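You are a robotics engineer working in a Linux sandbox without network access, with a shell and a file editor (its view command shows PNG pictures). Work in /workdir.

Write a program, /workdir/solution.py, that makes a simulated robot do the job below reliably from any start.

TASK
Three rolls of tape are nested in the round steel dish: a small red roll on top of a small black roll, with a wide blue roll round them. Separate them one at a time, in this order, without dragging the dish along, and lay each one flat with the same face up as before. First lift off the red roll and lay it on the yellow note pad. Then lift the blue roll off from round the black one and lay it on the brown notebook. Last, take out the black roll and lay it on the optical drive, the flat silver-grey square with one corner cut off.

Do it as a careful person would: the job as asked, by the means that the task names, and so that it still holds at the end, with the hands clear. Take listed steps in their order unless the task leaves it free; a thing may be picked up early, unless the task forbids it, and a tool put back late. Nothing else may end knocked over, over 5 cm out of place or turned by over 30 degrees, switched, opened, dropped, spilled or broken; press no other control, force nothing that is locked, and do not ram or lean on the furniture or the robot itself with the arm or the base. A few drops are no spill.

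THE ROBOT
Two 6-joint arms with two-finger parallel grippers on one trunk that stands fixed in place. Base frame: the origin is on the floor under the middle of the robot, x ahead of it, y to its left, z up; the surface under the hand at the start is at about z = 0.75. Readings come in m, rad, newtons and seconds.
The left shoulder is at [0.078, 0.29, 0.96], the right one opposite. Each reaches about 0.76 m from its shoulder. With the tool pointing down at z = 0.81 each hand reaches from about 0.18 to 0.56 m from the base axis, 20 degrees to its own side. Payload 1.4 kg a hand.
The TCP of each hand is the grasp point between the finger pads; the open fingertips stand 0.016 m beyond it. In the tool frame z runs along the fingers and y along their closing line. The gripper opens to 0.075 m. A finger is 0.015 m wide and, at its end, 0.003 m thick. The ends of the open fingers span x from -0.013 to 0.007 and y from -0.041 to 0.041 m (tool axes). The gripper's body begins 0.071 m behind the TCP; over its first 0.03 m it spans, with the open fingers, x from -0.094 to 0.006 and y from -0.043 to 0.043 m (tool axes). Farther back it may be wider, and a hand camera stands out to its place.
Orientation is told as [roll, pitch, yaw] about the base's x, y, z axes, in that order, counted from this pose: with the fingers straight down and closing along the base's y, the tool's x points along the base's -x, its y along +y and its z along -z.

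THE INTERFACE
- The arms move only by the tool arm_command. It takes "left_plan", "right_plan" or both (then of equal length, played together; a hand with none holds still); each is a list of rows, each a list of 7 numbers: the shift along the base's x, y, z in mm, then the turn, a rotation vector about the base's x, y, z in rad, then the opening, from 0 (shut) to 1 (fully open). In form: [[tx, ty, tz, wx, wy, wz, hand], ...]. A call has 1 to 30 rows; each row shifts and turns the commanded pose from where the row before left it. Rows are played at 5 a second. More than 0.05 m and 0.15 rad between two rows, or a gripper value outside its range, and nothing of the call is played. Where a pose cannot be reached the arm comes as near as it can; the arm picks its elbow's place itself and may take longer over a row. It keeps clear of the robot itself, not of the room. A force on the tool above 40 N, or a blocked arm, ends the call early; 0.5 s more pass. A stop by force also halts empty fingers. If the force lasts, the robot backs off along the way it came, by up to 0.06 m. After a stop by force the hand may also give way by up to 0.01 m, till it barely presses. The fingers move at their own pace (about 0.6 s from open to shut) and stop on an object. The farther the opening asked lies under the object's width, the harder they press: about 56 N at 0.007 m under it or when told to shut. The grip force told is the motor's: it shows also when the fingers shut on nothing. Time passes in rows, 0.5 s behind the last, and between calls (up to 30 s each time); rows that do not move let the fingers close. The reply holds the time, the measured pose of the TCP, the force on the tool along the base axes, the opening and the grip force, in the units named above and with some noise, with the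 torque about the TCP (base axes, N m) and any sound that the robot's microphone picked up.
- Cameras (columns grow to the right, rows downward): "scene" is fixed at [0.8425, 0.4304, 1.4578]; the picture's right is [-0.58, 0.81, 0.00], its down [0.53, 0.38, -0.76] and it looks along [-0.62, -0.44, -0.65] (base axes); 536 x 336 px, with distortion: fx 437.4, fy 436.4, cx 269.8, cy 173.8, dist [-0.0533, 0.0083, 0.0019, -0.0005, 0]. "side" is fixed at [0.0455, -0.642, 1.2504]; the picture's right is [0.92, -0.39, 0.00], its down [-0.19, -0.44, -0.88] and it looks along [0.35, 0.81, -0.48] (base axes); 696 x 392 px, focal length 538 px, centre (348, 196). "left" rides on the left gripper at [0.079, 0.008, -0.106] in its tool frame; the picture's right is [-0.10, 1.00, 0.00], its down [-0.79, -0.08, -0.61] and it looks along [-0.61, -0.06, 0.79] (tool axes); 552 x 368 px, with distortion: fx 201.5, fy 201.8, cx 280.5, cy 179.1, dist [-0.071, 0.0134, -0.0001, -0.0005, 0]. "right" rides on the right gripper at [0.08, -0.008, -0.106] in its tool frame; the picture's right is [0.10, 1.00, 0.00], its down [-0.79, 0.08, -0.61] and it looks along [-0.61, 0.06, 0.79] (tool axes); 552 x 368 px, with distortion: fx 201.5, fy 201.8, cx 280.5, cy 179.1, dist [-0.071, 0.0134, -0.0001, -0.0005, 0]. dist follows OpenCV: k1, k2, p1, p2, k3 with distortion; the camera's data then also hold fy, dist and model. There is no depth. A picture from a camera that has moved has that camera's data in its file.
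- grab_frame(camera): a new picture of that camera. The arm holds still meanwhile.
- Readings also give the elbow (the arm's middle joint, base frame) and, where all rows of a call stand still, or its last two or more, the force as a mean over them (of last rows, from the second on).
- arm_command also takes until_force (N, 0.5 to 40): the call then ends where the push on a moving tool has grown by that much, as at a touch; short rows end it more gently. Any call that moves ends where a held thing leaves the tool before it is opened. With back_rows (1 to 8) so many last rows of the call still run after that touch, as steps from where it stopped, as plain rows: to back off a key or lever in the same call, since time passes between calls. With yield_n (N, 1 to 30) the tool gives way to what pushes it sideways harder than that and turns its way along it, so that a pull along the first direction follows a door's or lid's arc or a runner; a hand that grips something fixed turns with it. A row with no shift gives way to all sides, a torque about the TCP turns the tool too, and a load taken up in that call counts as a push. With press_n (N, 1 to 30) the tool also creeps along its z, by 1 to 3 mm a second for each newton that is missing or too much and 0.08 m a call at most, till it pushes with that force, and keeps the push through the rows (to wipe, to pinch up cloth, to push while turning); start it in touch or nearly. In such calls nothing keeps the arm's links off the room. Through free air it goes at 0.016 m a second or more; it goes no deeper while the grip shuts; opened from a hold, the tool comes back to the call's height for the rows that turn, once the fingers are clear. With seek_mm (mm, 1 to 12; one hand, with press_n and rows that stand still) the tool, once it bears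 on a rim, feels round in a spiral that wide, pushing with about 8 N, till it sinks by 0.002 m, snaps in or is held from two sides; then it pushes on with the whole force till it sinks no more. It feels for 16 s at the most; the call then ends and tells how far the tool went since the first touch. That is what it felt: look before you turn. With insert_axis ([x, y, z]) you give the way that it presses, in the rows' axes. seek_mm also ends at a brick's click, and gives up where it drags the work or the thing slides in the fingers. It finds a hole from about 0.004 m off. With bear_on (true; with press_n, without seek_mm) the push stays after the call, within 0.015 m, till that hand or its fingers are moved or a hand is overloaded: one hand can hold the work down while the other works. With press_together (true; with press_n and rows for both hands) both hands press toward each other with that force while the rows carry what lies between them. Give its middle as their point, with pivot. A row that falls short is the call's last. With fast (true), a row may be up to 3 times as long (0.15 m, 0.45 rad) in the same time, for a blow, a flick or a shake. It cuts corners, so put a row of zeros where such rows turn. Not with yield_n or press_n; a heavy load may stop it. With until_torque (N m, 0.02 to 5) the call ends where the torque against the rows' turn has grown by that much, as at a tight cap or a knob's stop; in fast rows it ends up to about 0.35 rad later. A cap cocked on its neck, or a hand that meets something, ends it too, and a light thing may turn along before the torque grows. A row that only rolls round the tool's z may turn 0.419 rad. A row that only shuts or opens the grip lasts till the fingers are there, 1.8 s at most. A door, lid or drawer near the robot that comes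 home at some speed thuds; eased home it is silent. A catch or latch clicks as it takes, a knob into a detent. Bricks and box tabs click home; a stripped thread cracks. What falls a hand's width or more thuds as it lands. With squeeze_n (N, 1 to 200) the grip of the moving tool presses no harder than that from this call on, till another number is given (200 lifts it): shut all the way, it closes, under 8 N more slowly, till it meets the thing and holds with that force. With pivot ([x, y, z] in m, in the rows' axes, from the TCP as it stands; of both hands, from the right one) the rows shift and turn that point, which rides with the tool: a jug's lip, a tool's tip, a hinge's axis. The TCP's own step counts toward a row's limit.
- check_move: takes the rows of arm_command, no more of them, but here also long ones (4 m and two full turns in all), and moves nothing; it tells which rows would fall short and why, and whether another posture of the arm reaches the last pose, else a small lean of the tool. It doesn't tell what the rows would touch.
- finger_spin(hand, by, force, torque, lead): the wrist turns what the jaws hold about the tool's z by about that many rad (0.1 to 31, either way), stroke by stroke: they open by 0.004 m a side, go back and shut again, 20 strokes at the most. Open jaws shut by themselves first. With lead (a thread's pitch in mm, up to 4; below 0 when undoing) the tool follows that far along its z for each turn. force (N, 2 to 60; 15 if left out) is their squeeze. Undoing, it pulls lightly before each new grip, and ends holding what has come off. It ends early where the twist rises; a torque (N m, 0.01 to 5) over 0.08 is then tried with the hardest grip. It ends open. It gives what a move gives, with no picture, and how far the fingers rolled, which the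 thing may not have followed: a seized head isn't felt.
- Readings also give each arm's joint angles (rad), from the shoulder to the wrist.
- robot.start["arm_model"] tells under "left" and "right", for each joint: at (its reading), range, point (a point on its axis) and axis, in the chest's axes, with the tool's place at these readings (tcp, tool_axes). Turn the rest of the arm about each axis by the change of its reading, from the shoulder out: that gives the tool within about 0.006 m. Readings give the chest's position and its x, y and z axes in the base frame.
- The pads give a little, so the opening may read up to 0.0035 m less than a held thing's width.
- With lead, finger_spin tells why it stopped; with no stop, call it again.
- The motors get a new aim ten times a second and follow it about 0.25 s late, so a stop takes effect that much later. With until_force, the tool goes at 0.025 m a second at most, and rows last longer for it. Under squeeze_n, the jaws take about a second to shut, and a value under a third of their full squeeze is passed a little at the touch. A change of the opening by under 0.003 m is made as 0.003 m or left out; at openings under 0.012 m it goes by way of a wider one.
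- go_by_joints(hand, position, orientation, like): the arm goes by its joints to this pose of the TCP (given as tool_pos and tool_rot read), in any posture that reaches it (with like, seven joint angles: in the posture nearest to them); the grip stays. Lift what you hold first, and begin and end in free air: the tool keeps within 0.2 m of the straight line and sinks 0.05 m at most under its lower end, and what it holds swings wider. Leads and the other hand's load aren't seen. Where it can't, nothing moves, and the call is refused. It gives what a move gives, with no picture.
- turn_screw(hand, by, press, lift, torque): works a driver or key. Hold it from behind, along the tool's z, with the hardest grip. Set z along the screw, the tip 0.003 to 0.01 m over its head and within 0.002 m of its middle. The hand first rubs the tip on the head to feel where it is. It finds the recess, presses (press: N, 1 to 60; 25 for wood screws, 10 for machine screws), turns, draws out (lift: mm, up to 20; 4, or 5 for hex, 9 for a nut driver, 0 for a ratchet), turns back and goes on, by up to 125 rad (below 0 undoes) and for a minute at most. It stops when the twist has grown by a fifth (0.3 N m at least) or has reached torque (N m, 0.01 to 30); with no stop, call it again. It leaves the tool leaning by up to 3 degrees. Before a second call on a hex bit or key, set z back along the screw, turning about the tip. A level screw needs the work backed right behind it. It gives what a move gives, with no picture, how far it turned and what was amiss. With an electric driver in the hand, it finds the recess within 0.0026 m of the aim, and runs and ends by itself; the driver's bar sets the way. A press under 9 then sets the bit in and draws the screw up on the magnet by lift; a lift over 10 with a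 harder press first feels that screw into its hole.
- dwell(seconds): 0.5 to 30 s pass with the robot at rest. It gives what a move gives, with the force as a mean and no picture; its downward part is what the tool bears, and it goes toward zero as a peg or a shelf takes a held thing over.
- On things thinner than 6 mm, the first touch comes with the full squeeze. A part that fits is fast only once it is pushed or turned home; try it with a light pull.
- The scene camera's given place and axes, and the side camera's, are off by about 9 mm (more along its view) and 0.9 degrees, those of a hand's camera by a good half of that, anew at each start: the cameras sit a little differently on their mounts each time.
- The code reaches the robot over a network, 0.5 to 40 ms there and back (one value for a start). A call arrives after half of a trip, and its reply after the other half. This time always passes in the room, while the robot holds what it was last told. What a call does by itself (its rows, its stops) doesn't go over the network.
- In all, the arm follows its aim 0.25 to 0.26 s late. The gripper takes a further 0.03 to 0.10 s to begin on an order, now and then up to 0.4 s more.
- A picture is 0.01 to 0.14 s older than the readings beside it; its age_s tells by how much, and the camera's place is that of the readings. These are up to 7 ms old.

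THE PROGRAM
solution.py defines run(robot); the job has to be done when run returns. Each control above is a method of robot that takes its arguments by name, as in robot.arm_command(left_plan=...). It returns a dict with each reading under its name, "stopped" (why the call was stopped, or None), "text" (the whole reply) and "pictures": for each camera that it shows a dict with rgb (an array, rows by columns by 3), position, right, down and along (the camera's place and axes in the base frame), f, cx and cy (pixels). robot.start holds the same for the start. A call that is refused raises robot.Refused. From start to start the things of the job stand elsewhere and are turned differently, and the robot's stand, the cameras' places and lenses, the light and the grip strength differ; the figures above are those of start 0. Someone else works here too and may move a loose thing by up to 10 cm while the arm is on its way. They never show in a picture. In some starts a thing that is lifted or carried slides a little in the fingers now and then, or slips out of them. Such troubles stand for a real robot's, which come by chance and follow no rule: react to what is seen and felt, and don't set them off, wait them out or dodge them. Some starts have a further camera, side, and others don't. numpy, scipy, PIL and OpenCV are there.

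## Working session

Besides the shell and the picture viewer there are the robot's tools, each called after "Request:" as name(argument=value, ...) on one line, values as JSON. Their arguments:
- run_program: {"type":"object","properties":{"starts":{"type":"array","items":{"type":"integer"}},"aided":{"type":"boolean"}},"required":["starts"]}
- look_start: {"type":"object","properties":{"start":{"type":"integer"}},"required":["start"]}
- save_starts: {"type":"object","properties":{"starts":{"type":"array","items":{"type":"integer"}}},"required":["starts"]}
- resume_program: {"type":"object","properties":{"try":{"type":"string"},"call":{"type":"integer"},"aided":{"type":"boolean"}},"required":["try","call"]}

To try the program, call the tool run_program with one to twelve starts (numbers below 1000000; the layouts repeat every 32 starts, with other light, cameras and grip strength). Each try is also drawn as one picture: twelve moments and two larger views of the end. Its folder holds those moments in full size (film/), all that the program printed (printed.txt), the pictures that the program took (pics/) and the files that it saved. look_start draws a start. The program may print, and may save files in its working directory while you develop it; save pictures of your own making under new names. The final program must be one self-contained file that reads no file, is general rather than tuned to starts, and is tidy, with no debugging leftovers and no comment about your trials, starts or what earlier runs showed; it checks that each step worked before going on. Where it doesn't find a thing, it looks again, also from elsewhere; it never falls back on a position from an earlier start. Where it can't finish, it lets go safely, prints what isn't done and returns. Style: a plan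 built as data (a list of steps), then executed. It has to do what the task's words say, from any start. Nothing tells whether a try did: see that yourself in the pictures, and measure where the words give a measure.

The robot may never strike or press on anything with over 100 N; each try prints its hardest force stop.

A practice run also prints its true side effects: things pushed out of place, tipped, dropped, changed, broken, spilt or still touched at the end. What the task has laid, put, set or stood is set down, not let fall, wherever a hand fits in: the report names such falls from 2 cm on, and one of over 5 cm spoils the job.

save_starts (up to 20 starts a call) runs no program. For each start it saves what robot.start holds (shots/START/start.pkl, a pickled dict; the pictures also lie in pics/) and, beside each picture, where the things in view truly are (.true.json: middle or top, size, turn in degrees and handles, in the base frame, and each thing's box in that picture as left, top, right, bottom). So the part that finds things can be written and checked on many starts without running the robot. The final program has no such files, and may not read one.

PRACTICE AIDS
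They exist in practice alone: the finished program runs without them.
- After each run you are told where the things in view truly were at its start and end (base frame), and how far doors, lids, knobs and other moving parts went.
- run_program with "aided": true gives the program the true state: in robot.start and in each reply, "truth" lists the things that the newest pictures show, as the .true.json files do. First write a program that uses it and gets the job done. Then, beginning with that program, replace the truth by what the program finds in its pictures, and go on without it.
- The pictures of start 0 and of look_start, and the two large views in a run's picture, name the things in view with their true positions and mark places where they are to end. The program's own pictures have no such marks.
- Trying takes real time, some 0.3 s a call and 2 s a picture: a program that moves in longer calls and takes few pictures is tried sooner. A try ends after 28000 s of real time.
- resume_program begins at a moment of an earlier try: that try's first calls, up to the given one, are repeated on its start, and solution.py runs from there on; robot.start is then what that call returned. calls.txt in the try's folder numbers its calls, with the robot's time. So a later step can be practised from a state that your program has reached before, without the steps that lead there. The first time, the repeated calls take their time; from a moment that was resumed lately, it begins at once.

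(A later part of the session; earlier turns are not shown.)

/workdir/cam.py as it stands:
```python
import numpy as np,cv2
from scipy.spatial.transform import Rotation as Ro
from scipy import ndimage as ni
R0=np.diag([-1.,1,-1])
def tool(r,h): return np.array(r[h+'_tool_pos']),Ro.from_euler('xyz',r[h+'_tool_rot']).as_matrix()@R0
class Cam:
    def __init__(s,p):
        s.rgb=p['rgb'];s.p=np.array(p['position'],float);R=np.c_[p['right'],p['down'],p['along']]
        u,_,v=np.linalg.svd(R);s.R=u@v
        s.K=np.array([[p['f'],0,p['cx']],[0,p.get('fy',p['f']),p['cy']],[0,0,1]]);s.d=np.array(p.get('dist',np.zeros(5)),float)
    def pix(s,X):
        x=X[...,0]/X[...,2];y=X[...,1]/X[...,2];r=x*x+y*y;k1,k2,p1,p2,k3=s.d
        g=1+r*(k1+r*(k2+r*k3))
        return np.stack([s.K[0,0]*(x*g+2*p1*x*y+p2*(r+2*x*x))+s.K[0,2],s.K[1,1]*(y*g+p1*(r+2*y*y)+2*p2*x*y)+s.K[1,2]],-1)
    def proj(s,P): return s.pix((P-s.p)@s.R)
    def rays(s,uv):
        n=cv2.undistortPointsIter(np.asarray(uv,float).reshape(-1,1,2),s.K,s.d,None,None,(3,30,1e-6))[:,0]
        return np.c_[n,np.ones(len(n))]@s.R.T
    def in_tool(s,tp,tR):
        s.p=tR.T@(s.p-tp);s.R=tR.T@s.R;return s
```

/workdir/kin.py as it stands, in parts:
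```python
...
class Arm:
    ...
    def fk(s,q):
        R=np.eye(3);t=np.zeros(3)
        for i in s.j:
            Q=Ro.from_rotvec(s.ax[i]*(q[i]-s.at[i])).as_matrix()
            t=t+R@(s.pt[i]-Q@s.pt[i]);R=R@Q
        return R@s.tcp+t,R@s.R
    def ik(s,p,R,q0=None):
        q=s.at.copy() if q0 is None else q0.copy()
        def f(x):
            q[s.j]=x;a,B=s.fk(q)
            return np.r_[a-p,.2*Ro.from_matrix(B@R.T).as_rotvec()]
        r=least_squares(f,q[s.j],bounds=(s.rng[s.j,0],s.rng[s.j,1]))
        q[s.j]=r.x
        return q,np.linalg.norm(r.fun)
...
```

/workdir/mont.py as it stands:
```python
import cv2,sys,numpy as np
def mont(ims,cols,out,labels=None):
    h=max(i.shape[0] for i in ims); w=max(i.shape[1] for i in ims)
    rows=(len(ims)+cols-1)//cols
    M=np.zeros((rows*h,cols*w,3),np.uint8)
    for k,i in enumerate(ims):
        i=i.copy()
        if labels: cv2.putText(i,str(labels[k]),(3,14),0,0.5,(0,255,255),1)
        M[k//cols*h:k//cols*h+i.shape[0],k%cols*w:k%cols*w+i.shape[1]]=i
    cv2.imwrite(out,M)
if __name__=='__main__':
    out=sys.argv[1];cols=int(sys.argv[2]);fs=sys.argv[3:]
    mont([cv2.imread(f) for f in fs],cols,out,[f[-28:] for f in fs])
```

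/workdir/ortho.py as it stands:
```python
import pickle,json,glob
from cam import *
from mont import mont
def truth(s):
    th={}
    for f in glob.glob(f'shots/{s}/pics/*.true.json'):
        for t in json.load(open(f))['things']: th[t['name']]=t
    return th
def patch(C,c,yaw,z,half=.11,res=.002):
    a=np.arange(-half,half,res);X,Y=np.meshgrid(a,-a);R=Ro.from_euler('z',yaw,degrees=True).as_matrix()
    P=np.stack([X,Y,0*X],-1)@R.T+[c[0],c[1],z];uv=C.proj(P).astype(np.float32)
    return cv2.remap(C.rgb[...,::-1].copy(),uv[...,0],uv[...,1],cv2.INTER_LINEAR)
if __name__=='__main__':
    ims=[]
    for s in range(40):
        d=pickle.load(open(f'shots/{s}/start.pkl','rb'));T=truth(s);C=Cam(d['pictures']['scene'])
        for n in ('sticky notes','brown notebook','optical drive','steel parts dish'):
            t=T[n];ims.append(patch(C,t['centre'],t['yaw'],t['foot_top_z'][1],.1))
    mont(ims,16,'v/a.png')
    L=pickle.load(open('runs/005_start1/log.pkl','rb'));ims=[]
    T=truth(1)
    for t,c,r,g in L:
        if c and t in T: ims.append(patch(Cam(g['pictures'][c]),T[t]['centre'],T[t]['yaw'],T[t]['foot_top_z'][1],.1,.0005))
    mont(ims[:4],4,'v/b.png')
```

```bash
cd /workdir; mkdir -p src; cat > src/a_base.py <<'E'
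"""Take three nested tape rolls out of their dish and lay each one on its own support."""

from dataclasses import dataclass

import cv2
import numpy as np
from scipy import ndimage
from scipy.spatial.transform import Rotation

TABLE = 0.75
UP = np.array([0.0, 0.0, 1.0])
FINGERS_DOWN = np.diag([-1.0, 1.0, -1.0])
FULL_OPENING = 0.075


# ---------------------------------------------------------------- geometry

def pose(position=(0, 0, 0), rotation=np.eye(3)):
    result = np.eye(4)
    result[:3, :3], result[:3, 3] = rotation, position
    return result


def inverse(frame):
    return pose(-frame[:3, :3].T @ frame[:3, 3], frame[:3, :3].T)


def carry(frame, points):
    return np.asarray(points) @ frame[:3, :3].T + frame[:3, 3]


def turn(vector):
    return cv2.Rodrigues(np.asarray(vector, float))[0]


def turn_vector(rotation):
    return Rotation.from_matrix(rotation).as_rotvec()


def turn_onto(a, b):
    """The smallest rotation that takes the direction a to the direction b."""
    axis = np.cross(a, b)
    size = np.linalg.norm(axis)
    return turn(axis / size * np.arctan2(size, a @ b)) if size > 1e-9 else np.eye(3)


def nudged(frame, step):
    """The frame shifted by step[:3] and turned about its own origin by step[3:]."""
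    return pose(frame[:3, 3] + step[:3], turn(step[3:]) @ frame[:3, :3])


def difference(frame, origin):
    return np.r_[frame[:3, 3] - origin[:3, 3], turn_vector(frame[:3, :3] @ origin[:3, :3].T)]


def unit(vectors):
    return vectors / (np.linalg.norm(vectors, axis=-1, keepdims=True) + 1e-12)


def round_directions(count):
    angles = np.arange(count) * 2 * np.pi / count
    return np.c_[np.cos(angles), np.sin(angles), np.zeros(count)]
E
cat > src/c_view.py <<'E'


# ---------------------------------------------------------------- pictures

class View:
    """A picture, the pose of its camera, and which pixels are covered by the hand."""

    def __init__(self, picture):
        self.rgb = cv2.GaussianBlur(np.asarray(picture["rgb"], np.float32), (0, 0), 0.6)
        u, _, v = np.linalg.svd(np.c_[picture["right"], picture["down"], picture["along"]])
        self.pose = pose(picture["position"], u @ v)
        self.focal = np.array([picture["f"], picture.get("fy", picture["f"])])
        self.centre = np.array([picture["cx"], picture["cy"]])
        self.distortion = np.r_[picture.get("dist", []), np.zeros(5)][:5]
        self.free = np.zeros(self.rgb.shape[:2], np.float32)
        self.free[2:-2, 2:-2] = 1

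    def project(self, points):
        local = (np.asarray(points) - self.pose[:3, 3]) @ self.pose[:3, :3]
        depth = np.maximum(local[..., 2], 0.45 * np.hypot(local[..., 0], local[..., 1]) + 1e-6)
        x, y = local[..., 0] / depth, local[..., 1] / depth
        k1, k2, p1, p2, k3 = self.distortion
        r = x * x + y * y
        gain = 1 + r * (k1 + r * (k2 + r * k3))
        bent = [x * gain + 2 * p1 * x * y + p2 * (r + 2 * x * x), y * gain + 2 * p2 * x * y + p1 * (r + 2 * y * y)]
        return np.stack(bent, -1) * self.focal + self.centre

    def cover(self, points, margin=3):
        """Mark the convex body with these corners as being in the way."""
        hull = cv2.convexHull(np.round(self.project(points)).astype(np.int32))
        cv2.fillConvexPoly(self.free, hull, 0)
        cv2.polylines(self.free, [hull], True, 0, 2 * margin)


def sample(image, pixels):
    grid = np.asarray(pixels, np.float32)
    values = cv2.remap(image, grid if grid.ndim == 3 else grid[None], None, cv2.INTER_LINEAR)
    return values if grid.ndim == 3 else values[0]


@dataclass
class Outline:
    """Points on the edges of a thing; each colour mix falls where its edge is crossed outward."""
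    points: np.ndarray
    along: np.ndarray
    outward: np.ndarray
    mix: np.ndarray

    @staticmethod
    def join(parts):
        columns = zip(*[np.broadcast_arrays(*part) for part in parts])
        return Outline(*[np.vstack(column).astype(float) for column in columns])


@dataclass
class Match:
    """A fitted pose, the share of its outline in view, and the share of that with an edge under it."""
    pose: np.ndarray
    seen: float
    agreement: float


def find_edges(view, outline, frame, reach):
    """Search across each outline point for its edge: pixels, normals, weights, and which are in view."""
    pixels = view.project(carry(frame, outline.points))
    along = unit(view.project(carry(frame, outline.points + 1e-4 * outline.along)) - pixels)
    outward = view.project(carry(frame, outline.points + 1e-4 * outline.outward)) - pixels
    normals = along[:, ::-1] * [1, -1]
    normals *= np.sign((normals * outward).sum(1))[:, None]
    steps = np.arange(-reach - 1.5, reach + 1.51, 0.5)
    track = pixels[:, None] + normals[:, None] * steps[:, None]
    profile = np.einsum("nsc,nc->ns", sample(view.rgb, track), outline.mix)
    fall = -2 * ndimage.gaussian_filter1d(profile, 1.0, axis=1, order=1, mode="nearest")
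    left, middle, right = fall[:, 2:-4], fall[:, 3:-3], fall[:, 4:-2]
    peaks = (middle >= left) & (middle > right) & (middle > 0) & (sample(view.free, track)[:, 3:-3] > 0.99)
    worth = np.sqrt(np.abs(middle)) * np.exp(-0.5 * (steps[3:-3] / reach) ** 2) * peaks
    best = (np.arange(len(pixels)), worth.argmax(1))
    bend = np.minimum(left[best] - 2 * middle[best] + right[best], -1e-6)
    offsets = steps[3:-3][best[1]] + 0.25 * np.clip((left[best] - right[best]) / bend, -2, 2)
    in_view = sample(view.free, pixels) > 0.99
    weights = np.clip((middle[best] - 2.0) / 5.0, 0, 1) * peaks[best] * in_view
    return pixels + normals * offsets[:, None], normals, weights, in_view


def fit_outline(sights, guess, prior, spread, reaches):
    """Move a thing's pose until its outline lies on the edges in the pictures.

    sights holds pairs of a view and a function that gives the outline seen from a place in the
    thing's frame. spread tells how far the pose may lie from prior (three shifts, three turns).
    """
    frame = guess
    for reach in reaches:
        found = []
        for view, outline_from in sights:
            outline = outline_from(carry(inverse(frame), view.pose[:3, 3]))
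            found.append((view, outline.points) + find_edges(view, outline, frame, reach))
        weights, in_view = (np.concatenate([entry[i] for entry in found]) for i in (4, 5))

        def gaps(trial):
            return np.concatenate([((view.project(carry(trial, points)) - edges) * normals).sum(1)
                                   for view, points, edges, normals, _, _ in found])

        gap = gaps(frame)
        slope = np.array([(gaps(nudged(frame, 1e-5 * axis)) - gap) / 1e-5 for axis in np.eye(6)]).T
        offset, step = difference(frame, prior), np.zeros(6)
        for tolerance in reach * np.array([1.0, 0.5, 0.3, 0.25, 0.25]):
            trust = weights / (1 + ((gap + slope @ step) / tolerance) ** 2) ** 2 / (0.4 * reach) ** 2
            step = -np.linalg.solve((slope.T * trust) @ slope + np.diag(spread ** -2.0),
                                    (slope.T * trust) @ gap + offset / spread ** 2)
        frame = nudged(frame, step)
    agreeing = weights * np.exp(-0.5 * (gaps(frame) / 0.7) ** 2)
    return Match(frame, in_view.mean(), agreeing.sum() / max(in_view.sum(), 1))
E
cat > an1.py <<'E'
import pickle,glob,sys
exec(open('src/a_base.py').read()+open('src/c_view.py').read())
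from cam import tool
from kin import Arm
np.set_printoptions(precision=1,suppress=True,linewidth=170)
m,E_=pickle.load(open('fing_fit.pkl','rb'))
def circ(c,r,mix,n=60):
    d=round_directions(n);return (c+d*r,np.cross(UP,d),d,np.array(mix))
def poly(T,C,mix):
    out=[]
    for a,b in zip(C,C[1:]+C[:1]):
        a=np.r_[a,0]/1000;b=np.r_[b,0]/1000;n=max(1,int(np.linalg.norm(b-a)/.008));t=(np.arange(n)+.5)/n
        d=T[:3,:3]@unit(b-a);out.append((carry(T,a+t[:,None]*(b-a)),d,np.cross(d,UP),np.array(mix)))
    return out
def scene(tr):
    T={t['name']:pose([*t['centre'][:2],t['foot_top_z'][1]],turn(UP*np.radians(t['yaw']))) for t in tr if t.get('foot_top_z')}
    c=T['masking tape'][:3,3];cr=c+[0,0,.013]
    o=[circ(cr,.016,[-.5,-.5,0]),circ(cr,.0187,[0,1,0]),circ(cr,.031,[1,-.6,0]),circ(c,.038,[-.5,-.5,0]),circ(c,.0405,[.7,0,-.5]),circ(c,.056,[-.6,0,1])]
    o+=poly(T['sticky notes'],[(-38,-38),(38,-38),(38,38),(-38,38)],[.5,.5,0])
    o+=poly(T['brown notebook']@pose([0,0,.001]),[(-50,-75),(50,-75),(50,75),(-50,75)],[.3,1,-.3])
    o+=poly(T['optical drive'],[(-64,-62),(64,-62),(64,65),(-38.5,65),(-38.5,50),(-64,29)],[0,0,1])
    O=Outline.join(o);O.points-=c;return O,pose(c)
res=[];k=0;rng=np.random.default_rng(0);ims=[]
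for f in sorted(glob.glob('runs/005_*/log.pkl')):
    L=pickle.load(open(f,'rb'));O,T0=scene(L[0][3]['truth'])
    for h in ('left','right'):
        e=E_[k];k+=1
        nom=inverse(pose(*tool(L[0][3],h)))@View(L[0][3]['pictures'][h]).pose
        mount=nudged(nom,np.r_[e[:3]/1000,np.radians(e[3:])])
        for t,c,r,g in L:
            if t=='start': r=g;c=h
            if c!=h or t=='floor': continue
            V=View(g['pictures'][h]);Tt=V.pose@inverse(nom);V.pose=Tt@mount
            for sg in(-1,1): V.cover(carry(Tt,np.array([[6,37.5,16],[6,40,16],[6,62,-55],[-90,39,-70],[6,37,-70],[-12,37,8]])*[1,sg,1]/1000))
            best=None
            for i in range(25):
                G=nudged(T0,np.r_[rng.normal(size=3)*.008,rng.normal(size=3)*.025]*(i>0))
                M=fit_outline([(V,lambda e:O)],G,T0,np.array([.03]*3+[.1]*3),(10,8,6,4,3,2,2))
                if best is None or M.agreement>best.agreement: best=M
            true=T0@inverse(best.pose)@Tt
            d=difference(true,Tt)
            res.append((f,h,t,np.array(r[h+'_joint angles']),Tt,true,best.agreement,L[0][3]['arm_model'][h]))
            if k<=6: print(f[14:16],h[0],t[:6].ljust(6),'%.2f %.2f'%(best.seen,best.agreement),'world',d[:3]*1000,np.degrees(d[3:]),'tool',Tt[:3,:3].T@d[:3]*1000,np.degrees(Tt[:3,:3].T@d[3:]))
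pickle.dump(res,open('an1.pkl','wb'))
E
time python3 an1.py
```

```text
1/ l start  0.90 0.72 world [-0.5 -4.2 -0.5] [ 0.5 -3.3 -2.2] tool [ 0.5 -4.2  0.5] [-0.5 -3.3  2.2]
1/ l above  0.82 0.63 world [-1.1 -8.5 -2.9] [ 0.1 -3.4 -2.3] tool [-4.7 -7.1  3. ] [-2.3 -2.5  2.3]
1/ l a      0.80 0.59 world [-0.6 -6.6 -2.1] [-0.2 -3.4 -2.3] tool [-3.9 -5.4  2.2] [-2.  -2.7  2.4]
1/ l b      0.90 0.57 world [-2.1 -5.4 -2.6] [ 0.3 -3.3 -2.5] tool [ 2.8 -5.1  2.6] [ 0.1 -3.4  2.5]
1/ l c      0.83 0.56 world [ 0.1 -8.  -1.6] [-0.4 -3.1 -2.1] tool [-8.   0.3  1.5] [-3.1 -0.3  2. ]
1/ l d      0.85 0.54 world [-2.2 -6.5  3.4] [ 0.5 -3.6 -1.6] tool [-4.  -6.3 -1.6] [-1.6 -2.3  2.7]
1/ l brown  0.14 0.82 world [-2.3 -4.9  3.6] [ 1.3 -2.8 -1.5] tool [-2.2 -5.4 -2.9] [-1.5 -1.8  2.6]
1/ l optica 0.92 0.65 world [-1.2 -1.7  2.8] [ 1.5 -3.  -2. ] tool [ 0.5 -1.9 -2.9] [-1.6 -2.8  2.3]
1/ r start  0.89 0.74 world [-0.5  4.9 -1.3] [ 2.  -1.5  3.9] tool [0.5 4.9 1.3] [-2.  -1.5 -3.9]
1/ r above  0.92 0.66 world [ 1.3  4.  -3.5] [ 2.1 -1.2  3.8] tool [-3.3  2.4  3.5] [-1.  -2.2 -3.8]
1/ r a      0.83 0.61 world [ 1.8  3.4 -3.5] [ 2.  -1.2  3.7] tool [-3.6  1.3  3.5] [-0.7 -2.3 -3.7]
1/ r b      0.86 0.55 world [ 1.6  5.2 -5.3] [ 2.  -0.8  3.8] tool [-5.3 -1.9  5.2] [ 1.  -1.9 -3.8]
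1/ r c      0.90 0.59 world [-2.6  2.7 -3.2] [ 1.8 -1.   4.1] tool [2.8 2.5 3.2] [-1.9 -0.9 -4.1]
1/ r d      0.88 0.59 world [0.4 1.4 0.6] [ 0.1 -2.4  4. ] tool [-1.4  0.7  0. ] [-0.5 -1.9 -4.2]
1/ r sticky 0.88 0.67 world [ 0.1  1.7 -0.1] [ 1.1 -2.1  4.1] tool [-0.5  1.7  0.2] [-1.1 -2.3 -4. ]
10 l start  0.81 0.75 world [ 0.4 -2.4  0.2] [-0.4 -0.8  2.4] tool [-0.4 -2.4 -0.2] [ 0.4 -0.8 -2.4]
10 l above  0.88 0.66 world [-1.8 -2.7 -1.6] [-0.3 -1.5  2.6] tool [ 0.2 -3.2  1.6] [-0.5 -1.4 -2.6]
10 l a      0.76 0.63 world [-1.2 -1.4 -3.3] [-0.6 -1.2  2.6] tool [ 0.  -1.9  3.3] [-0.4 -1.3 -2.5]
10 l b      0.88 0.58 world [-0.  -2.2 -2.8] [-0.2 -1.1  2.2] tool [ 0.3 -2.2  2.8] [ 0.4 -1.1 -2.2]
10 l c      0.80 0.54 world [-2.5  1.  -3.7] [ 0.  -1.3  2.6] tool [ 0.9 -2.5  3.7] [-1.3  0.  -2.6]
10 l d      0.82 0.56 world [-3.4 -1.  -0.5] [-1.  -0.1  1.6] tool [ 1.8 -3.  -0.4] [-0.1 -0.8 -1.7]
10 l optica 0.92 0.69 world [-1.3 -0.3  1.3] [-0.6 -1.2  2.2] tool [ 0.9 -0.5 -1.5] [-0.1 -1.3 -2.3]
10 r start  0.89 0.70 world [ 2.4 -1.4 -2.1] [-1.3 -0.2  0.9] tool [-2.4 -1.4  2.1] [ 1.3 -0.2 -0.9]
10 r above  0.94 0.70 world [ 1.3 -0.2 -1.6] [-1.6 -0.8  0.8] tool [-1.  -0.9  1.6] [ 1.7  0.2 -0.8]
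10 r a      0.83 0.59 world [ 2.6 -2.5 -3.2] [-1.4 -0.6  0.5] tool [-0.3 -3.6  3.2] [ 1.5  0.5 -0.5]
10 r b      0.86 0.53 world [ 1.6 -2.4 -3.3] [-1.4 -1.3  0.5] tool [ 2.4 -1.6  3.3] [ 1.3  1.5 -0.5]
10 r c      0.89 0.57 world [ 0.8 -1.  -3.7] [-1.6 -1.   1.1] tool [-1.  -0.8  3.7] [ 1.5 -1.2 -1. ]
10 r d      0.90 0.57 world [ 1.7 -3.4 -3.5] [-1.9 -0.8  0.1] tool [ 2.5 -3.6  2.6] [ 1.7  0.6 -1. ]
10 r sticky 0.18 0.83 world [-0.8  0.7 -1.2] [-1.1 -0.7  0.7] tool [0.9 0.8 1. ] [ 1.  -0.6 -0.9]
15 l start  0.93 0.75 world [-0.2 -2.2 -1.2] [ 0.4 -2.7  0.2] tool [ 0.2 -2.2  1.2] [-0.4 -2.7 -0.2]
15 l above  0.90 0.73 world [-0.9 -5.4 -2.8] [ 0.2 -2.9  0.2] tool [-1.9 -5.2  2.8] [-1.6 -2.4 -0.1]
15 l a      0.83 0.66 world [-0.1 -4.7 -3.7] [-0.2 -2.9  0.1] tool [-3.  -3.6  3.7] [-1.8 -2.3 -0.1]
15 l b      0.91 0.60 world [-1.9 -5.1 -4.2] [ 0.  -2.7 -0.3] tool [ 2.5 -4.8  4.2] [ 0.3 -2.7  0.2]
15 l c      0.80 0.60 world [-1.6 -5.3 -3.8] [-0.2 -2.8  0.1] tool [-5.5 -1.3  3.8] [-2.8 -0.1 -0.2]
15 l d      0.86 0.57 world [-3.4 -5.3  1.4] [-0.2 -2.3  0.2] tool [-1.6 -6.2 -0.7] [-1.3 -1.8  0.5]
15 l optica 0.93 0.67 world [-1.4 -2.8  1.1] [ 0.7 -2.6  0.1] tool [ 0.5 -3.  -1.2] [-1.2 -2.4  0.1]
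15 r start  0.70 0.69 world [ 1.2 -0.1 -4.2] [0.5 0.3 4.2] tool [-1.2 -0.1  4.2] [-0.5  0.3 -4.2]
15 r above  0.90 0.62 world [ 2.9 -3.4 -3.2] [-0.3  0.7  4. ] tool [-0.2 -4.5  3.2] [-0.2  0.8 -4. ]
15 r a      0.81 0.58 world [ 4.4 -4.9 -3.1] [-0.5  0.9  4.1] tool [-0.2 -6.6  3.1] [-0.3  1.  -4.1]
15 r b      0.80 0.51 world [ 6.  -3.3 -4.7] [-0.8  0.9  3.7] tool [ 3.3 -6.1  4.7] [-0.9  0.8 -3.8]
15 r c      0.90 0.54 world [-0.1 -4.6 -3.2] [-0.1  0.8  4.4] tool [-0.7 -4.5  3.3] [ 0.3  0.7 -4.4]
15 r d      0.86 0.55 world [ 4.1 -5.7 -5.4] [-2.2 -0.6  4.1] tool [ 3.1 -7.   4.4] [-0.1  1.  -4.6]
15 r sticky 0.36 0.77 world [ 0.8 -2.3 -1.2] [0.4 0.7 4.4] tool [-0.2 -2.4  1.3] [-1.2  0.6 -4.3]
15 r brown  0.17 0.88 world [ 2.8 -5.  -3.2] [-1.7  0.4  4.6] tool [ 1.2 -5.7  2.9] [-1.   1.1 -4.7]
real	0m24.217s
user	0m24.185s
sys	0m0.106s
```

```bash
cd /workdir; python3 - <<'E'
import pickle,glob
exec(open('src/a_base.py').read()+open('src/c_view.py').read())
from cam import tool
from mont import mont
np.set_printoptions(precision=2,suppress=True,linewidth=170)
m,E_=pickle.load(open('fing_fit.pkl','rb'));res=pickle.load(open('an1.pkl','rb'));k=0;i=0;ims=[];prof=[]
for f in sorted(glob.glob('runs/005_*/log.pkl')):
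    L=pickle.load(open(f,'rb'));c0=np.array([t['centre'] for t in L[0][3]['truth'] if 'dish' in t['name']][0])
    for h in ('left','right'):
        e=E_[k];k+=1
        nom=inverse(pose(*tool(L[0][3],h)))@View(L[0][3]['pictures'][h]).pose
        mount=nudged(nom,np.r_[e[:3]/1000,np.radians(e[3:])])
        for t,c,r,g in L:
            if t=='start': r=g;c=h
            if c!=h or t=='floor': continue
            true=res[i][5];i+=1
            if t!='a': continue
            V=View(g['pictures'][h]);V.pose=true@mount
            out=[]
            d=round_directions(120);rr=np.arange(10,80,.25)/1000
            row=[]
            for z,cases in((.802,[(16,[-.5,-.5,0]),(18.7,[0,1,0]),(31,[1,-.6,0])]),(.789,[(38,[-.5,-.5,0]),(40.5,[.7,0,-.5]),(56,[-.6,0,1])]),(.792,[(72,[-.3,-.3,-.3]),(75,[.3,.3,.3])])):
                P=np.r_[c0[:2],z]+d[:,None]*rr[:,None];S=sample(V.rgb,V.project(P));row.append(S)
                for r0,mix in cases:
                    p=-np.gradient(S@np.array(mix),axis=1);w=np.abs(rr*1000-r0)<2.5
                    out.append(np.median(rr[w][p[:,w].argmax(1)])*1000)
            prof.append(out);ims.append(cv2.resize(np.vstack(row)[...,::-1].astype(np.uint8),None,fx=1.4,fy=1.4))
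print(np.array(prof),np.median(prof,0));mont(ims[:4],4,'v/a.png')
E
```

```text
[[17.   20.5  31.5  37.62 41.   56.   69.75 74.75]
 [17.   20.25 31.25 37.75 41.   56.   70.25 75.  ]
 [17.   20.25 31.25 37.88 41.   55.75 70.25 74.75]
 [17.25 20.5  31.25 38.   41.   56.   73.   74.88]
 [17.   20.25 31.25 38.   41.   55.75 72.5  74.75]
 [16.75 20.5  31.25 37.5  41.   56.   70.25 75.25]
 [17.25 20.25 31.25 37.75 41.   55.75 73.12 74.75]
 [17.25 20.25 31.25 38.   41.   55.75 73.   74.75]
 [17.   20.5  31.5  37.75 41.   56.   70.   75.  ]
 [17.   20.25 31.25 37.75 41.   56.   70.75 75.  ]
 [17.   20.5  31.12 37.75 41.   56.   73.12 74.75]] [17.   20.25 31.25 37.75 41.   56.   70.75 74.75]
```

View /workdir/v/a.png

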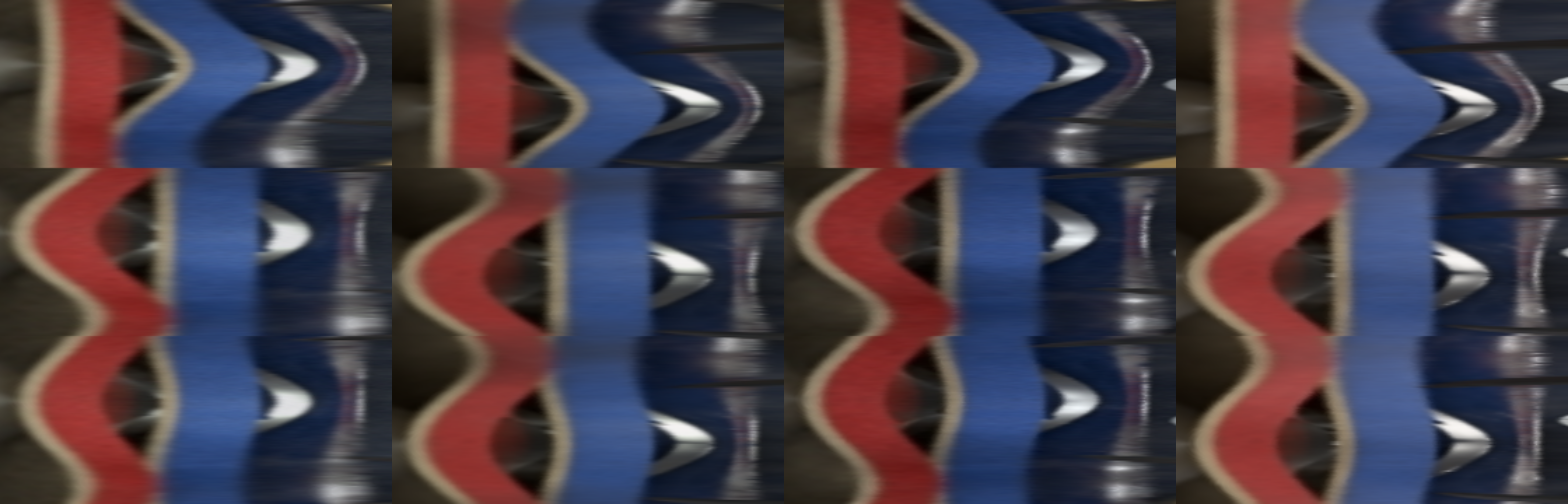

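```bash
cd /workdir; python3 - <<'E'
import pickle,glob,numpy as np
from kin import *
from cam import tool
np.set_printoptions(precision=1,suppress=True,linewidth=170)
L=pickle.load(open('runs/004_start0/log.pkl','rb'));d=pickle.load(open('shots/0/start.pkl','rb'));A=Arm(d['arm_model']['left']);J=A.j
qp=A.at
for t,s,r in L[:36]:
    if r['pictures']: continue
    qm=np.array(r['left_joint angles']);p,R=tool(r,'left');qr,_=A.ik(p,R,qm)
    qc,_=A.ik(s['p'],s['R'].as_matrix()@R0,qm)
    if t[0] in 'alzhso': print(t.ljust(6),'dcmd',(qc-qp)[J]*1000,'lag',(qc-qr)[J]*1000,'fk-read',(A.fk(qm)[0]-p)*1000)
    qp=qc
for f in sorted(glob.glob('runs/005_*/log.pkl'))[1:6:2]:
    L=pickle.load(open(f,'rb'))
    for h in ('left','right'):
        A=Arm(L[0][3]['arm_model'][h]);qp=A.at;out=[]
        for t,c,S,r in L[1:]:
            if c: continue
            qm=np.array(r[h+'_joint angles']);qr,_=A.ik(*tool(r,h),qm);qc,_=A.ik(S[h]['p'],S[h]['R'].as_matrix()@R0,qm)
            dq=(qc-qp)[J];qp=qc
            if 'reach' in r['text']: continue
            out.append(np.where(np.abs(dq)>.08,(qc-qr)[J]*np.sign(dq)*1000,np.nan))
        print(f[9:17],h,np.nanpercentile(out,[20,50,80],axis=0).T.round(0).tolist())
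E
```

```text
above  dcmd [ 152.5  407.4 -276.8 -130.4    5.7  152.5] lag [ 4.7  5.6  0.1 -6.9  3.4  6.7] fk-read [-0.2 -0.1 -0.1]
low    dcmd [   0.    47.9  126.  -173.9    0.     0. ] lag [ 3.6 11.2  7.2 -4.   4.2  5.6] fk-read [0.4 0.  0.2]
z+2    dcmd [-0.  -2.5 -4.2  6.7 -0.   0. ] lag [  2.5  -3.6 -12.6   7.    4.4   4.6] fk-read [ 0.3 -0.1  0.2]
z+2    dcmd [-0.  -2.5 -4.2  6.7 -0.   0. ] lag [  2.7  -5.9 -16.2  10.7   4.8   4.7] fk-read [-0.1  0.2  0.1]
z+2    dcmd [ 0.  -2.4 -4.3  6.7  0.  -0. ] lag [  3.   -7.9 -11.6   8.1   4.8   5. ] fk-read [-0.3  0.2 -0.1]
z+2    dcmd [-0.  -2.4 -4.4  6.7 -0.   0. ] lag [  3.1  -9.9 -12.9   8.6   4.4   5.2] fk-read [-0.2 -0.1 -0.3]
z-2    dcmd [ 0.   2.4  4.4 -6.7  0.  -0. ] lag [ 2.9 -8.4 -7.5  1.7  4.4  5. ] fk-read [-0.3  0.1 -0.2]
z-2    dcmd [-0.   2.4  4.3 -6.7 -0.  -0. ] lag [ 2.9 -6.5 -2.3 -5.4  4.4  4.9] fk-read [-0.2  0.  -0.2]
z-2    dcmd [ 0.   2.5  4.2 -6.7  0.  -0. ] lag [ 2.2 -3.5 -0.2 -5.5  4.4  4.2] fk-read [0.  0.2 0.1]
z-2    dcmd [ 0.   2.5  4.2 -6.7  0.  -0. ] lag [ 1.8 -1.1  5.2 -9.6  4.2  3.8] fk-read [-0.1  0.5 -0.1]
hold   dcmd [0. 0. 0. 0. 0. 0.] lag [ 1.6 -0.7  4.9 -9.8  4.2  3.7] fk-read [-0.   0.5 -0.2]
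half   dcmd [ 0. -0.  0. -0.  0.  0.] lag [ 2.2 -1.3  1.5 -2.2  4.   4.2] fk-read [ 0.2 -0.   0.1]
shut   dcmd [-0.  0. -0.  0. -0. -0.] lag [ 2.9 -0.6  0.1 -2.3  4.6  4.9] fk-read [-0.  -0.3  0.2]
open   dcmd [-0. -0.  0. -0. -0.  0.] lag [ 2.  -2.7  3.7 -5.4  0.8  4. ] fk-read [-0.   0.5  0.1]Traceback (most recent call last):
  File "<stdin>", line 19, in <module>
  File "/workdir/kin.py", line 21, in ik
    r=least_squares(f,q[s.j],bounds=(s.rng[s.j,0],s.rng[s.j,1]))
    return func(*args, **kwargs)
    raise ValueError("Initial guess is outside of provided bounds")
ValueError: Initial guess is outside of provided bounds
```

```bash
cd /workdir; cat > src/d_things.py <<'E'


# ---------------------------------------------------------------- the things and how they look

def ramp(values, low, high):
    return np.clip((values - low) / (high - low), 0, 1)


@dataclass(frozen=True)
class Colour:
    """A soft box in hue (degrees), saturation and brightness; each bound is a (no, yes) pair."""
    hue: float
    hue_spread: tuple
    saturation: tuple
    brightness: tuple

    def share(self, rgb):
        hue, saturation, brightness = np.moveaxis(cv2.cvtColor(rgb / 255, cv2.COLOR_RGB2HSV), -1, 0)
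        away = np.abs((hue - self.hue + 180) % 360 - 180)
        return ramp(away, *self.hue_spread) * ramp(saturation, *self.saturation) * ramp(brightness, *self.brightness)


ANY_HUE = (400, 200)
RED_TAPE = Colour(0, (24, 14), (0.2, 0.38), (0.25, 0.45))
BLUE_TAPE = Colour(223, (18, 10), (0.22, 0.38), (0.28, 0.42))
BLACK_TAPE = Colour(0, ANY_HUE, (0.6, 0.4), (0.55, 0.35))
CARDBOARD = Colour(38, (35, 22), (0.08, 0.18), (0.25, 0.45))
YELLOW = Colour(60, (17, 11), (0.18, 0.28), (0.4, 0.55))
BROWN = Colour(38, (13, 8), (0.28, 0.43), (0.45, 0.62))
SKY_BLUE = Colour(200, (17, 10), (0.22, 0.4), (0.45, 0.6))
SILVER = Colour(0, ANY_HUE, (0.24, 0.15), (0.34, 0.48))


@dataclass(frozen=True)
class Roll:
    """A roll of tape; its frame lies in the middle of its upper face, z along its axis."""
    name: str
    hole: float
    core: float
    radius: float
    height: float
    colour: Colour
    core_mix: tuple
    rim_mix: tuple

    headings = (0.0,)

    @property
    def by_wall(self):
        return 2 * self.radius > FULL_OPENING

    def patches(self, x, y):
        """Where each colour is expected (positive weight) and where not (negative)."""
        r = np.hypot(x, y)
        tape = (r > self.core + 0.001) & (r < self.radius)
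        inside = (r < self.hole - 0.002) & (r > self.hole - 0.014)
        if self.colour is BLACK_TAPE:
            core = (r > self.hole) & (r < self.core)
            return [(CARDBOARD, core, 0.5), (CARDBOARD, inside, -0.15), (BLACK_TAPE, tape, 0.35)]
        around = (r > self.radius + 0.003) & (r < self.radius + 0.012)
        return [(self.colour, tape, 0.55), (self.colour, inside, -0.25), (self.colour, around, -0.2)]

    def outline_from(self, eye):
        out = round_directions(72)
        along = np.cross(UP, out)
        rims = [(self.hole, (-0.5, -0.5, 0)), (self.core, self.core_mix), (self.radius, self.rim_mix)]
        return Outline.join([(out * radius, along, out, mix) for radius, mix in rims if mix])

    def corners(self):
        rim = self.radius * round_directions(24)
        return np.vstack([rim, rim - self.height * UP])


@dataclass(frozen=True)
class Support:
    """A flat thing that takes a roll; its frame lies in the middle of its top, corners in mm."""
    name: str
    height: float
    faces: tuple
    headings: tuple

    @property
    def radius(self):
        return max(np.hypot(*corner) for _, _, corners in self.faces for corner in corners) / 1000

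    def patches(self, x, y):
        spots = np.c_[x.ravel(), y.ravel()] * 1000
        depths = [np.reshape([cv2.pointPolygonTest(np.float32(corners), tuple(spot), True) for spot in spots], x.shape)
                  for _, _, corners in self.faces]
        around = (np.max(depths, 0) < -3) & (np.max(depths, 0) > -16)
        parts = [(colour, depth > 1, 0.6 / len(depths)) for (colour, _, _), depth in zip(self.faces, depths)]
        return parts + [(self.faces[0][0], around, -0.4)]

    def outline_from(self, eye):
        parts = []
        for _, mix, corners in self.faces:
            corners = np.c_[corners, np.zeros(len(corners))] / 1000
            for a, b in zip(corners, np.roll(corners, -1, 0)):
                count = int(np.linalg.norm(b - a) / 0.004)
                points = a + (np.arange(count)[:, None] + 0.5) / count * (b - a)
                parts.append((points, unit(b - a), np.cross(unit(b - a), UP), mix))
        return Outline.join(parts)


def box(left, bottom, right, top):
    return (left, bottom), (right, bottom), (right, top), (left, top)


RED = Roll("red roll", 0.017, 0.0202, 0.031, 0.019, RED_TAPE, (0, 1, 0), (1, -0.6, 0))
BLUE = Roll("blue roll", 0.038, 0.041, 0.056, 0.025, BLUE_TAPE, (0.7, 0, -0.5), (-0.6, 0, 1))
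BLACK = Roll("black roll", 0.017, 0.0202, 0.031, 0.019, BLACK_TAPE, (0.6, 0.4, 0), ())
PAD = Support("yellow note pad", 0.010, ((YELLOW, (0.5, 0.5, -0.2), box(-38, -38, 38, 38)),), tuple(range(0, 90, 10)))
NOTEBOOK = Support("brown notebook", 0.008, ((BROWN, (0.8, 0.5, -0.7), box(-50, -56, 50, 75)),
                                             (SKY_BLUE, (-0.5, 0.2, 0.8), box(-50, -75, 50, -56))), tuple(range(0, 360, 10)))
DRIVE = Support("optical drive", 0.013,
                ((SILVER, (0, 0.2, 0.8), ((-64, -62), (64, -62), (64, 65), (-38.5, 65), (-38.5, 50), (-64, 29))),),
                tuple(range(0, 360, 10)))

DISH_RADIUS, DISH_RIM, DISH_FLOOR = 0.075, TABLE + 0.042, TABLE + 0.014
WORK_AREA = np.array([[0.15, -0.75], [0.85, 0.75]])


# ---------------------------------------------------------------- finding things

@lru_cache(maxsize=None)
def stencils(thing, cell):
    """For each heading, the weights with which each colour counts round the thing's middle."""
    half = int((thing.radius + 0.018) / cell)
    steps = np.arange(-half, half + 1) * cell
    weights = {}
    for colour, area, weight in thing.patches(*np.meshgrid(steps, steps)):
        weights[colour] = weights.get(colour, 0) + np.float32(weight * area / area.sum())
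    turned = [cv2.getRotationMatrix2D((half, half), -heading, 1) for heading in thing.headings]
    return [{colour: cv2.warpAffine(stencil, matrix, stencil.shape) for colour, stencil in weights.items()}
            for matrix in turned]


def colour_votes(view, points, colours):
    """At each point of a grid: +1 where the colour is seen, -1 where another is, 0 where nothing is."""
    pixels = view.project(points)
    rgb, free = sample(view.rgb, pixels), sample(view.free, pixels)
    return {colour: np.float32((2 * colour.share(rgb) - 1) * free) for colour in colours}


def likely_places(view, thing, level, area, count):
    """The flat poses at this level, within the area, whose colours are most like the thing's."""
    cell = 0.0015 if thing.radius < 0.04 else 0.003
    margin = thing.radius + 0.018
    x, y = np.meshgrid(*[np.arange(low - margin, high + margin, cell) for low, high in area.T])
    votes = colour_votes(view, np.stack([x, y, np.full_like(x, level)], -1), stencils(thing, cell)[0])
    scores = np.array([sum(cv2.filter2D(votes[colour], -1, stencil, borderType=cv2.BORDER_CONSTANT)
                           for colour, stencil in turned.items()) for turned in stencils(thing, cell)])
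    scores[:, (x < area[0, 0]) | (x > area[1, 0]) | (y < area[0, 1]) | (y > area[1, 1])] = -1
    headings = np.array(thing.headings)
    places = []
    for _ in range(count):
        index, row, column = np.unravel_index(scores.argmax(), scores.shape)
        if scores[index, row, column] < 0.1:
            break
        places.append(pose([x[row, column], y[row, column], level], turn(UP * np.radians(headings[index]))))
        alike = np.abs((headings - headings[index] + 180) % 360 - 180) < 35
        scores[alike[:, None, None] & (np.hypot(x - x[row, column], y - y[row, column]) < 0.3 * thing.radius)] = -1
    return places


def colour_fit(view, thing, frame):
    """How well the colours in view agree with the thing at this pose, from -1 to 1."""
    cell = 0.0015 if thing.radius < 0.04 else 0.003
    weights = stencils(thing, cell)[0]
    half = len(next(iter(weights.values()))) // 2
    x, y = np.meshgrid(*[np.arange(-half, half + 1) * cell] * 2)
    points = carry(frame, np.stack([x, y, 0 * x], -1))
    votes, free = colour_votes(view, points, weights), sample(view.free, view.project(points))
    return (sum((votes[colour] * stencil).sum() for colour, stencil in weights.items())
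            / max(sum((free * np.abs(stencil)).sum() for stencil in weights.values()), 0.2))


def best_match(view, thing, guesses, spread, prior=None):
    """Fit the thing from each guess and return the most convincing fit, or None."""
    best, best_worth = None, 0
    for guess in guesses:
        scale = view.focal[0] / np.linalg.norm(guess[:3, 3] - view.pose[:3, 3])
        reaches = np.geomspace(max(0.007 * scale, 3), 1.5, 6)
        match = fit_outline([(view, thing.outline_from)], guess, guess if prior is None else prior, spread, reaches)
        match.colours = colour_fit(view, thing, match.pose)
        worth = match.agreement * match.colours * np.sqrt(match.seen)
        if match.seen > 0.25 and match.agreement > 0.4 and match.colours > 0.35 and worth > best_worth:
            best, best_worth = match, worth
    return best


def search(view, thing, level, spread, near=None, distance=0.05):
    """Find a thing that lies flat with its top at about this level, near a place or anywhere."""
    area = WORK_AREA if near is None else np.array([near[:2] - distance, near[:2] + distance])
    return best_match(view, thing, likely_places(view, thing, level, area, 5), spread)


def spread_of(sideways, upward, tilt_degrees, heading_degrees):
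    return np.r_[sideways, sideways, upward, np.radians([tilt_degrees, tilt_degrees, heading_degrees])]


FROM_AFAR = spread_of(0.02, 0.001, 0.1, 15)
FIRST_LOOK = spread_of(0.02, 0.01, 3, 15)
E
sed -i 's/^from dataclasses import dataclass/from dataclasses import dataclass\nfrom functools import lru_cache/' src/a_base.py
sed -i 's/^    agreement: float$/    agreement: float\n    colours: float = 0.0/' src/c_view.py
cat > t_scene.py <<'E'
import pickle,glob,sys,time,json
exec(''.join(open(f).read() for f in ['src/a_base.py','src/c_view.py','src/d_things.py']))
from ortho import truth
np.set_printoptions(precision=1,suppress=True,linewidth=170)
names={RED:'masking tape',BLUE:'masking tape',PAD:'sticky notes',NOTEBOOK:'brown notebook',DRIVE:'optical drive'}
lev={RED:.802,BLUE:.789,PAD:.76,NOTEBOOK:.758,DRIVE:.763}
for cam in sys.argv[1:]:
  S={t:[] for t in names};t0=time.time()
  for s in sorted(int(x[6:]) for x in glob.glob('shots/*')):
    d=pickle.load(open(f'shots/{s}/start.pkl','rb'));T=truth(s)
    if cam not in d['pictures']: continue
    V=View(d['pictures'][cam]);E={}
    for th,n in names.items():
        M=search(V,th,lev[th],FROM_AFAR)
        if M is None: print(cam,s,th.name,'missing');continue
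        E[th]=e=(M.pose[:2,3]-T[n]['centre'][:2])*1000
        rel=e-E.get(RED,e);S[th].append([M.seen,M.agreement,M.colours,np.hypot(*e)/100,np.hypot(*rel)/100])
        if np.hypot(*rel)>20 or np.hypot(*e)>50: print(cam,s,th.name,e,np.round(S[th][-1],2).tolist())
  for th in S: print(th.name,'seen/agree/col/err/rel min',np.min(S[th],0).round(2).tolist(),'med',np.median(S[th],0).round(2).tolist(),'max',np.max(S[th],0).round(2).tolist())
  print(time.time()-t0)
E
python3 t_scene.py scene
```

```text
red roll seen/agree/col/err/rel min [1.0, 0.59, 0.75, 0.03, 0.0] med [1.0, 0.8, 0.91, 0.17, 0.0] max [1.0, 0.89, 0.99, 0.39, 0.0]
blue roll seen/agree/col/err/rel min [1.0, 0.55, 0.58, 0.03, 0.0] med [1.0, 0.72, 0.81, 0.19, 0.01] max [1.0, 0.86, 0.95, 0.42, 0.04]
yellow note pad seen/agree/col/err/rel min [1.0, 0.61, 0.81, 0.06, 0.0] med [1.0, 0.91, 0.98, 0.17, 0.04] max [1.0, 0.99, 1.0, 0.45, 0.11]
brown notebook seen/agree/col/err/rel min [0.98, 0.66, 0.48, 0.04, 0.01] med [1.0, 0.86, 0.88, 0.16, 0.04] max [1.0, 0.98, 0.96, 0.41, 0.1]
optical drive seen/agree/col/err/rel min [0.77, 0.54, 0.72, 0.04, 0.01] med [1.0, 0.8, 0.97, 0.17, 0.04] max [1.0, 0.98, 1.0, 0.42, 0.14]
41.343390464782715
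```

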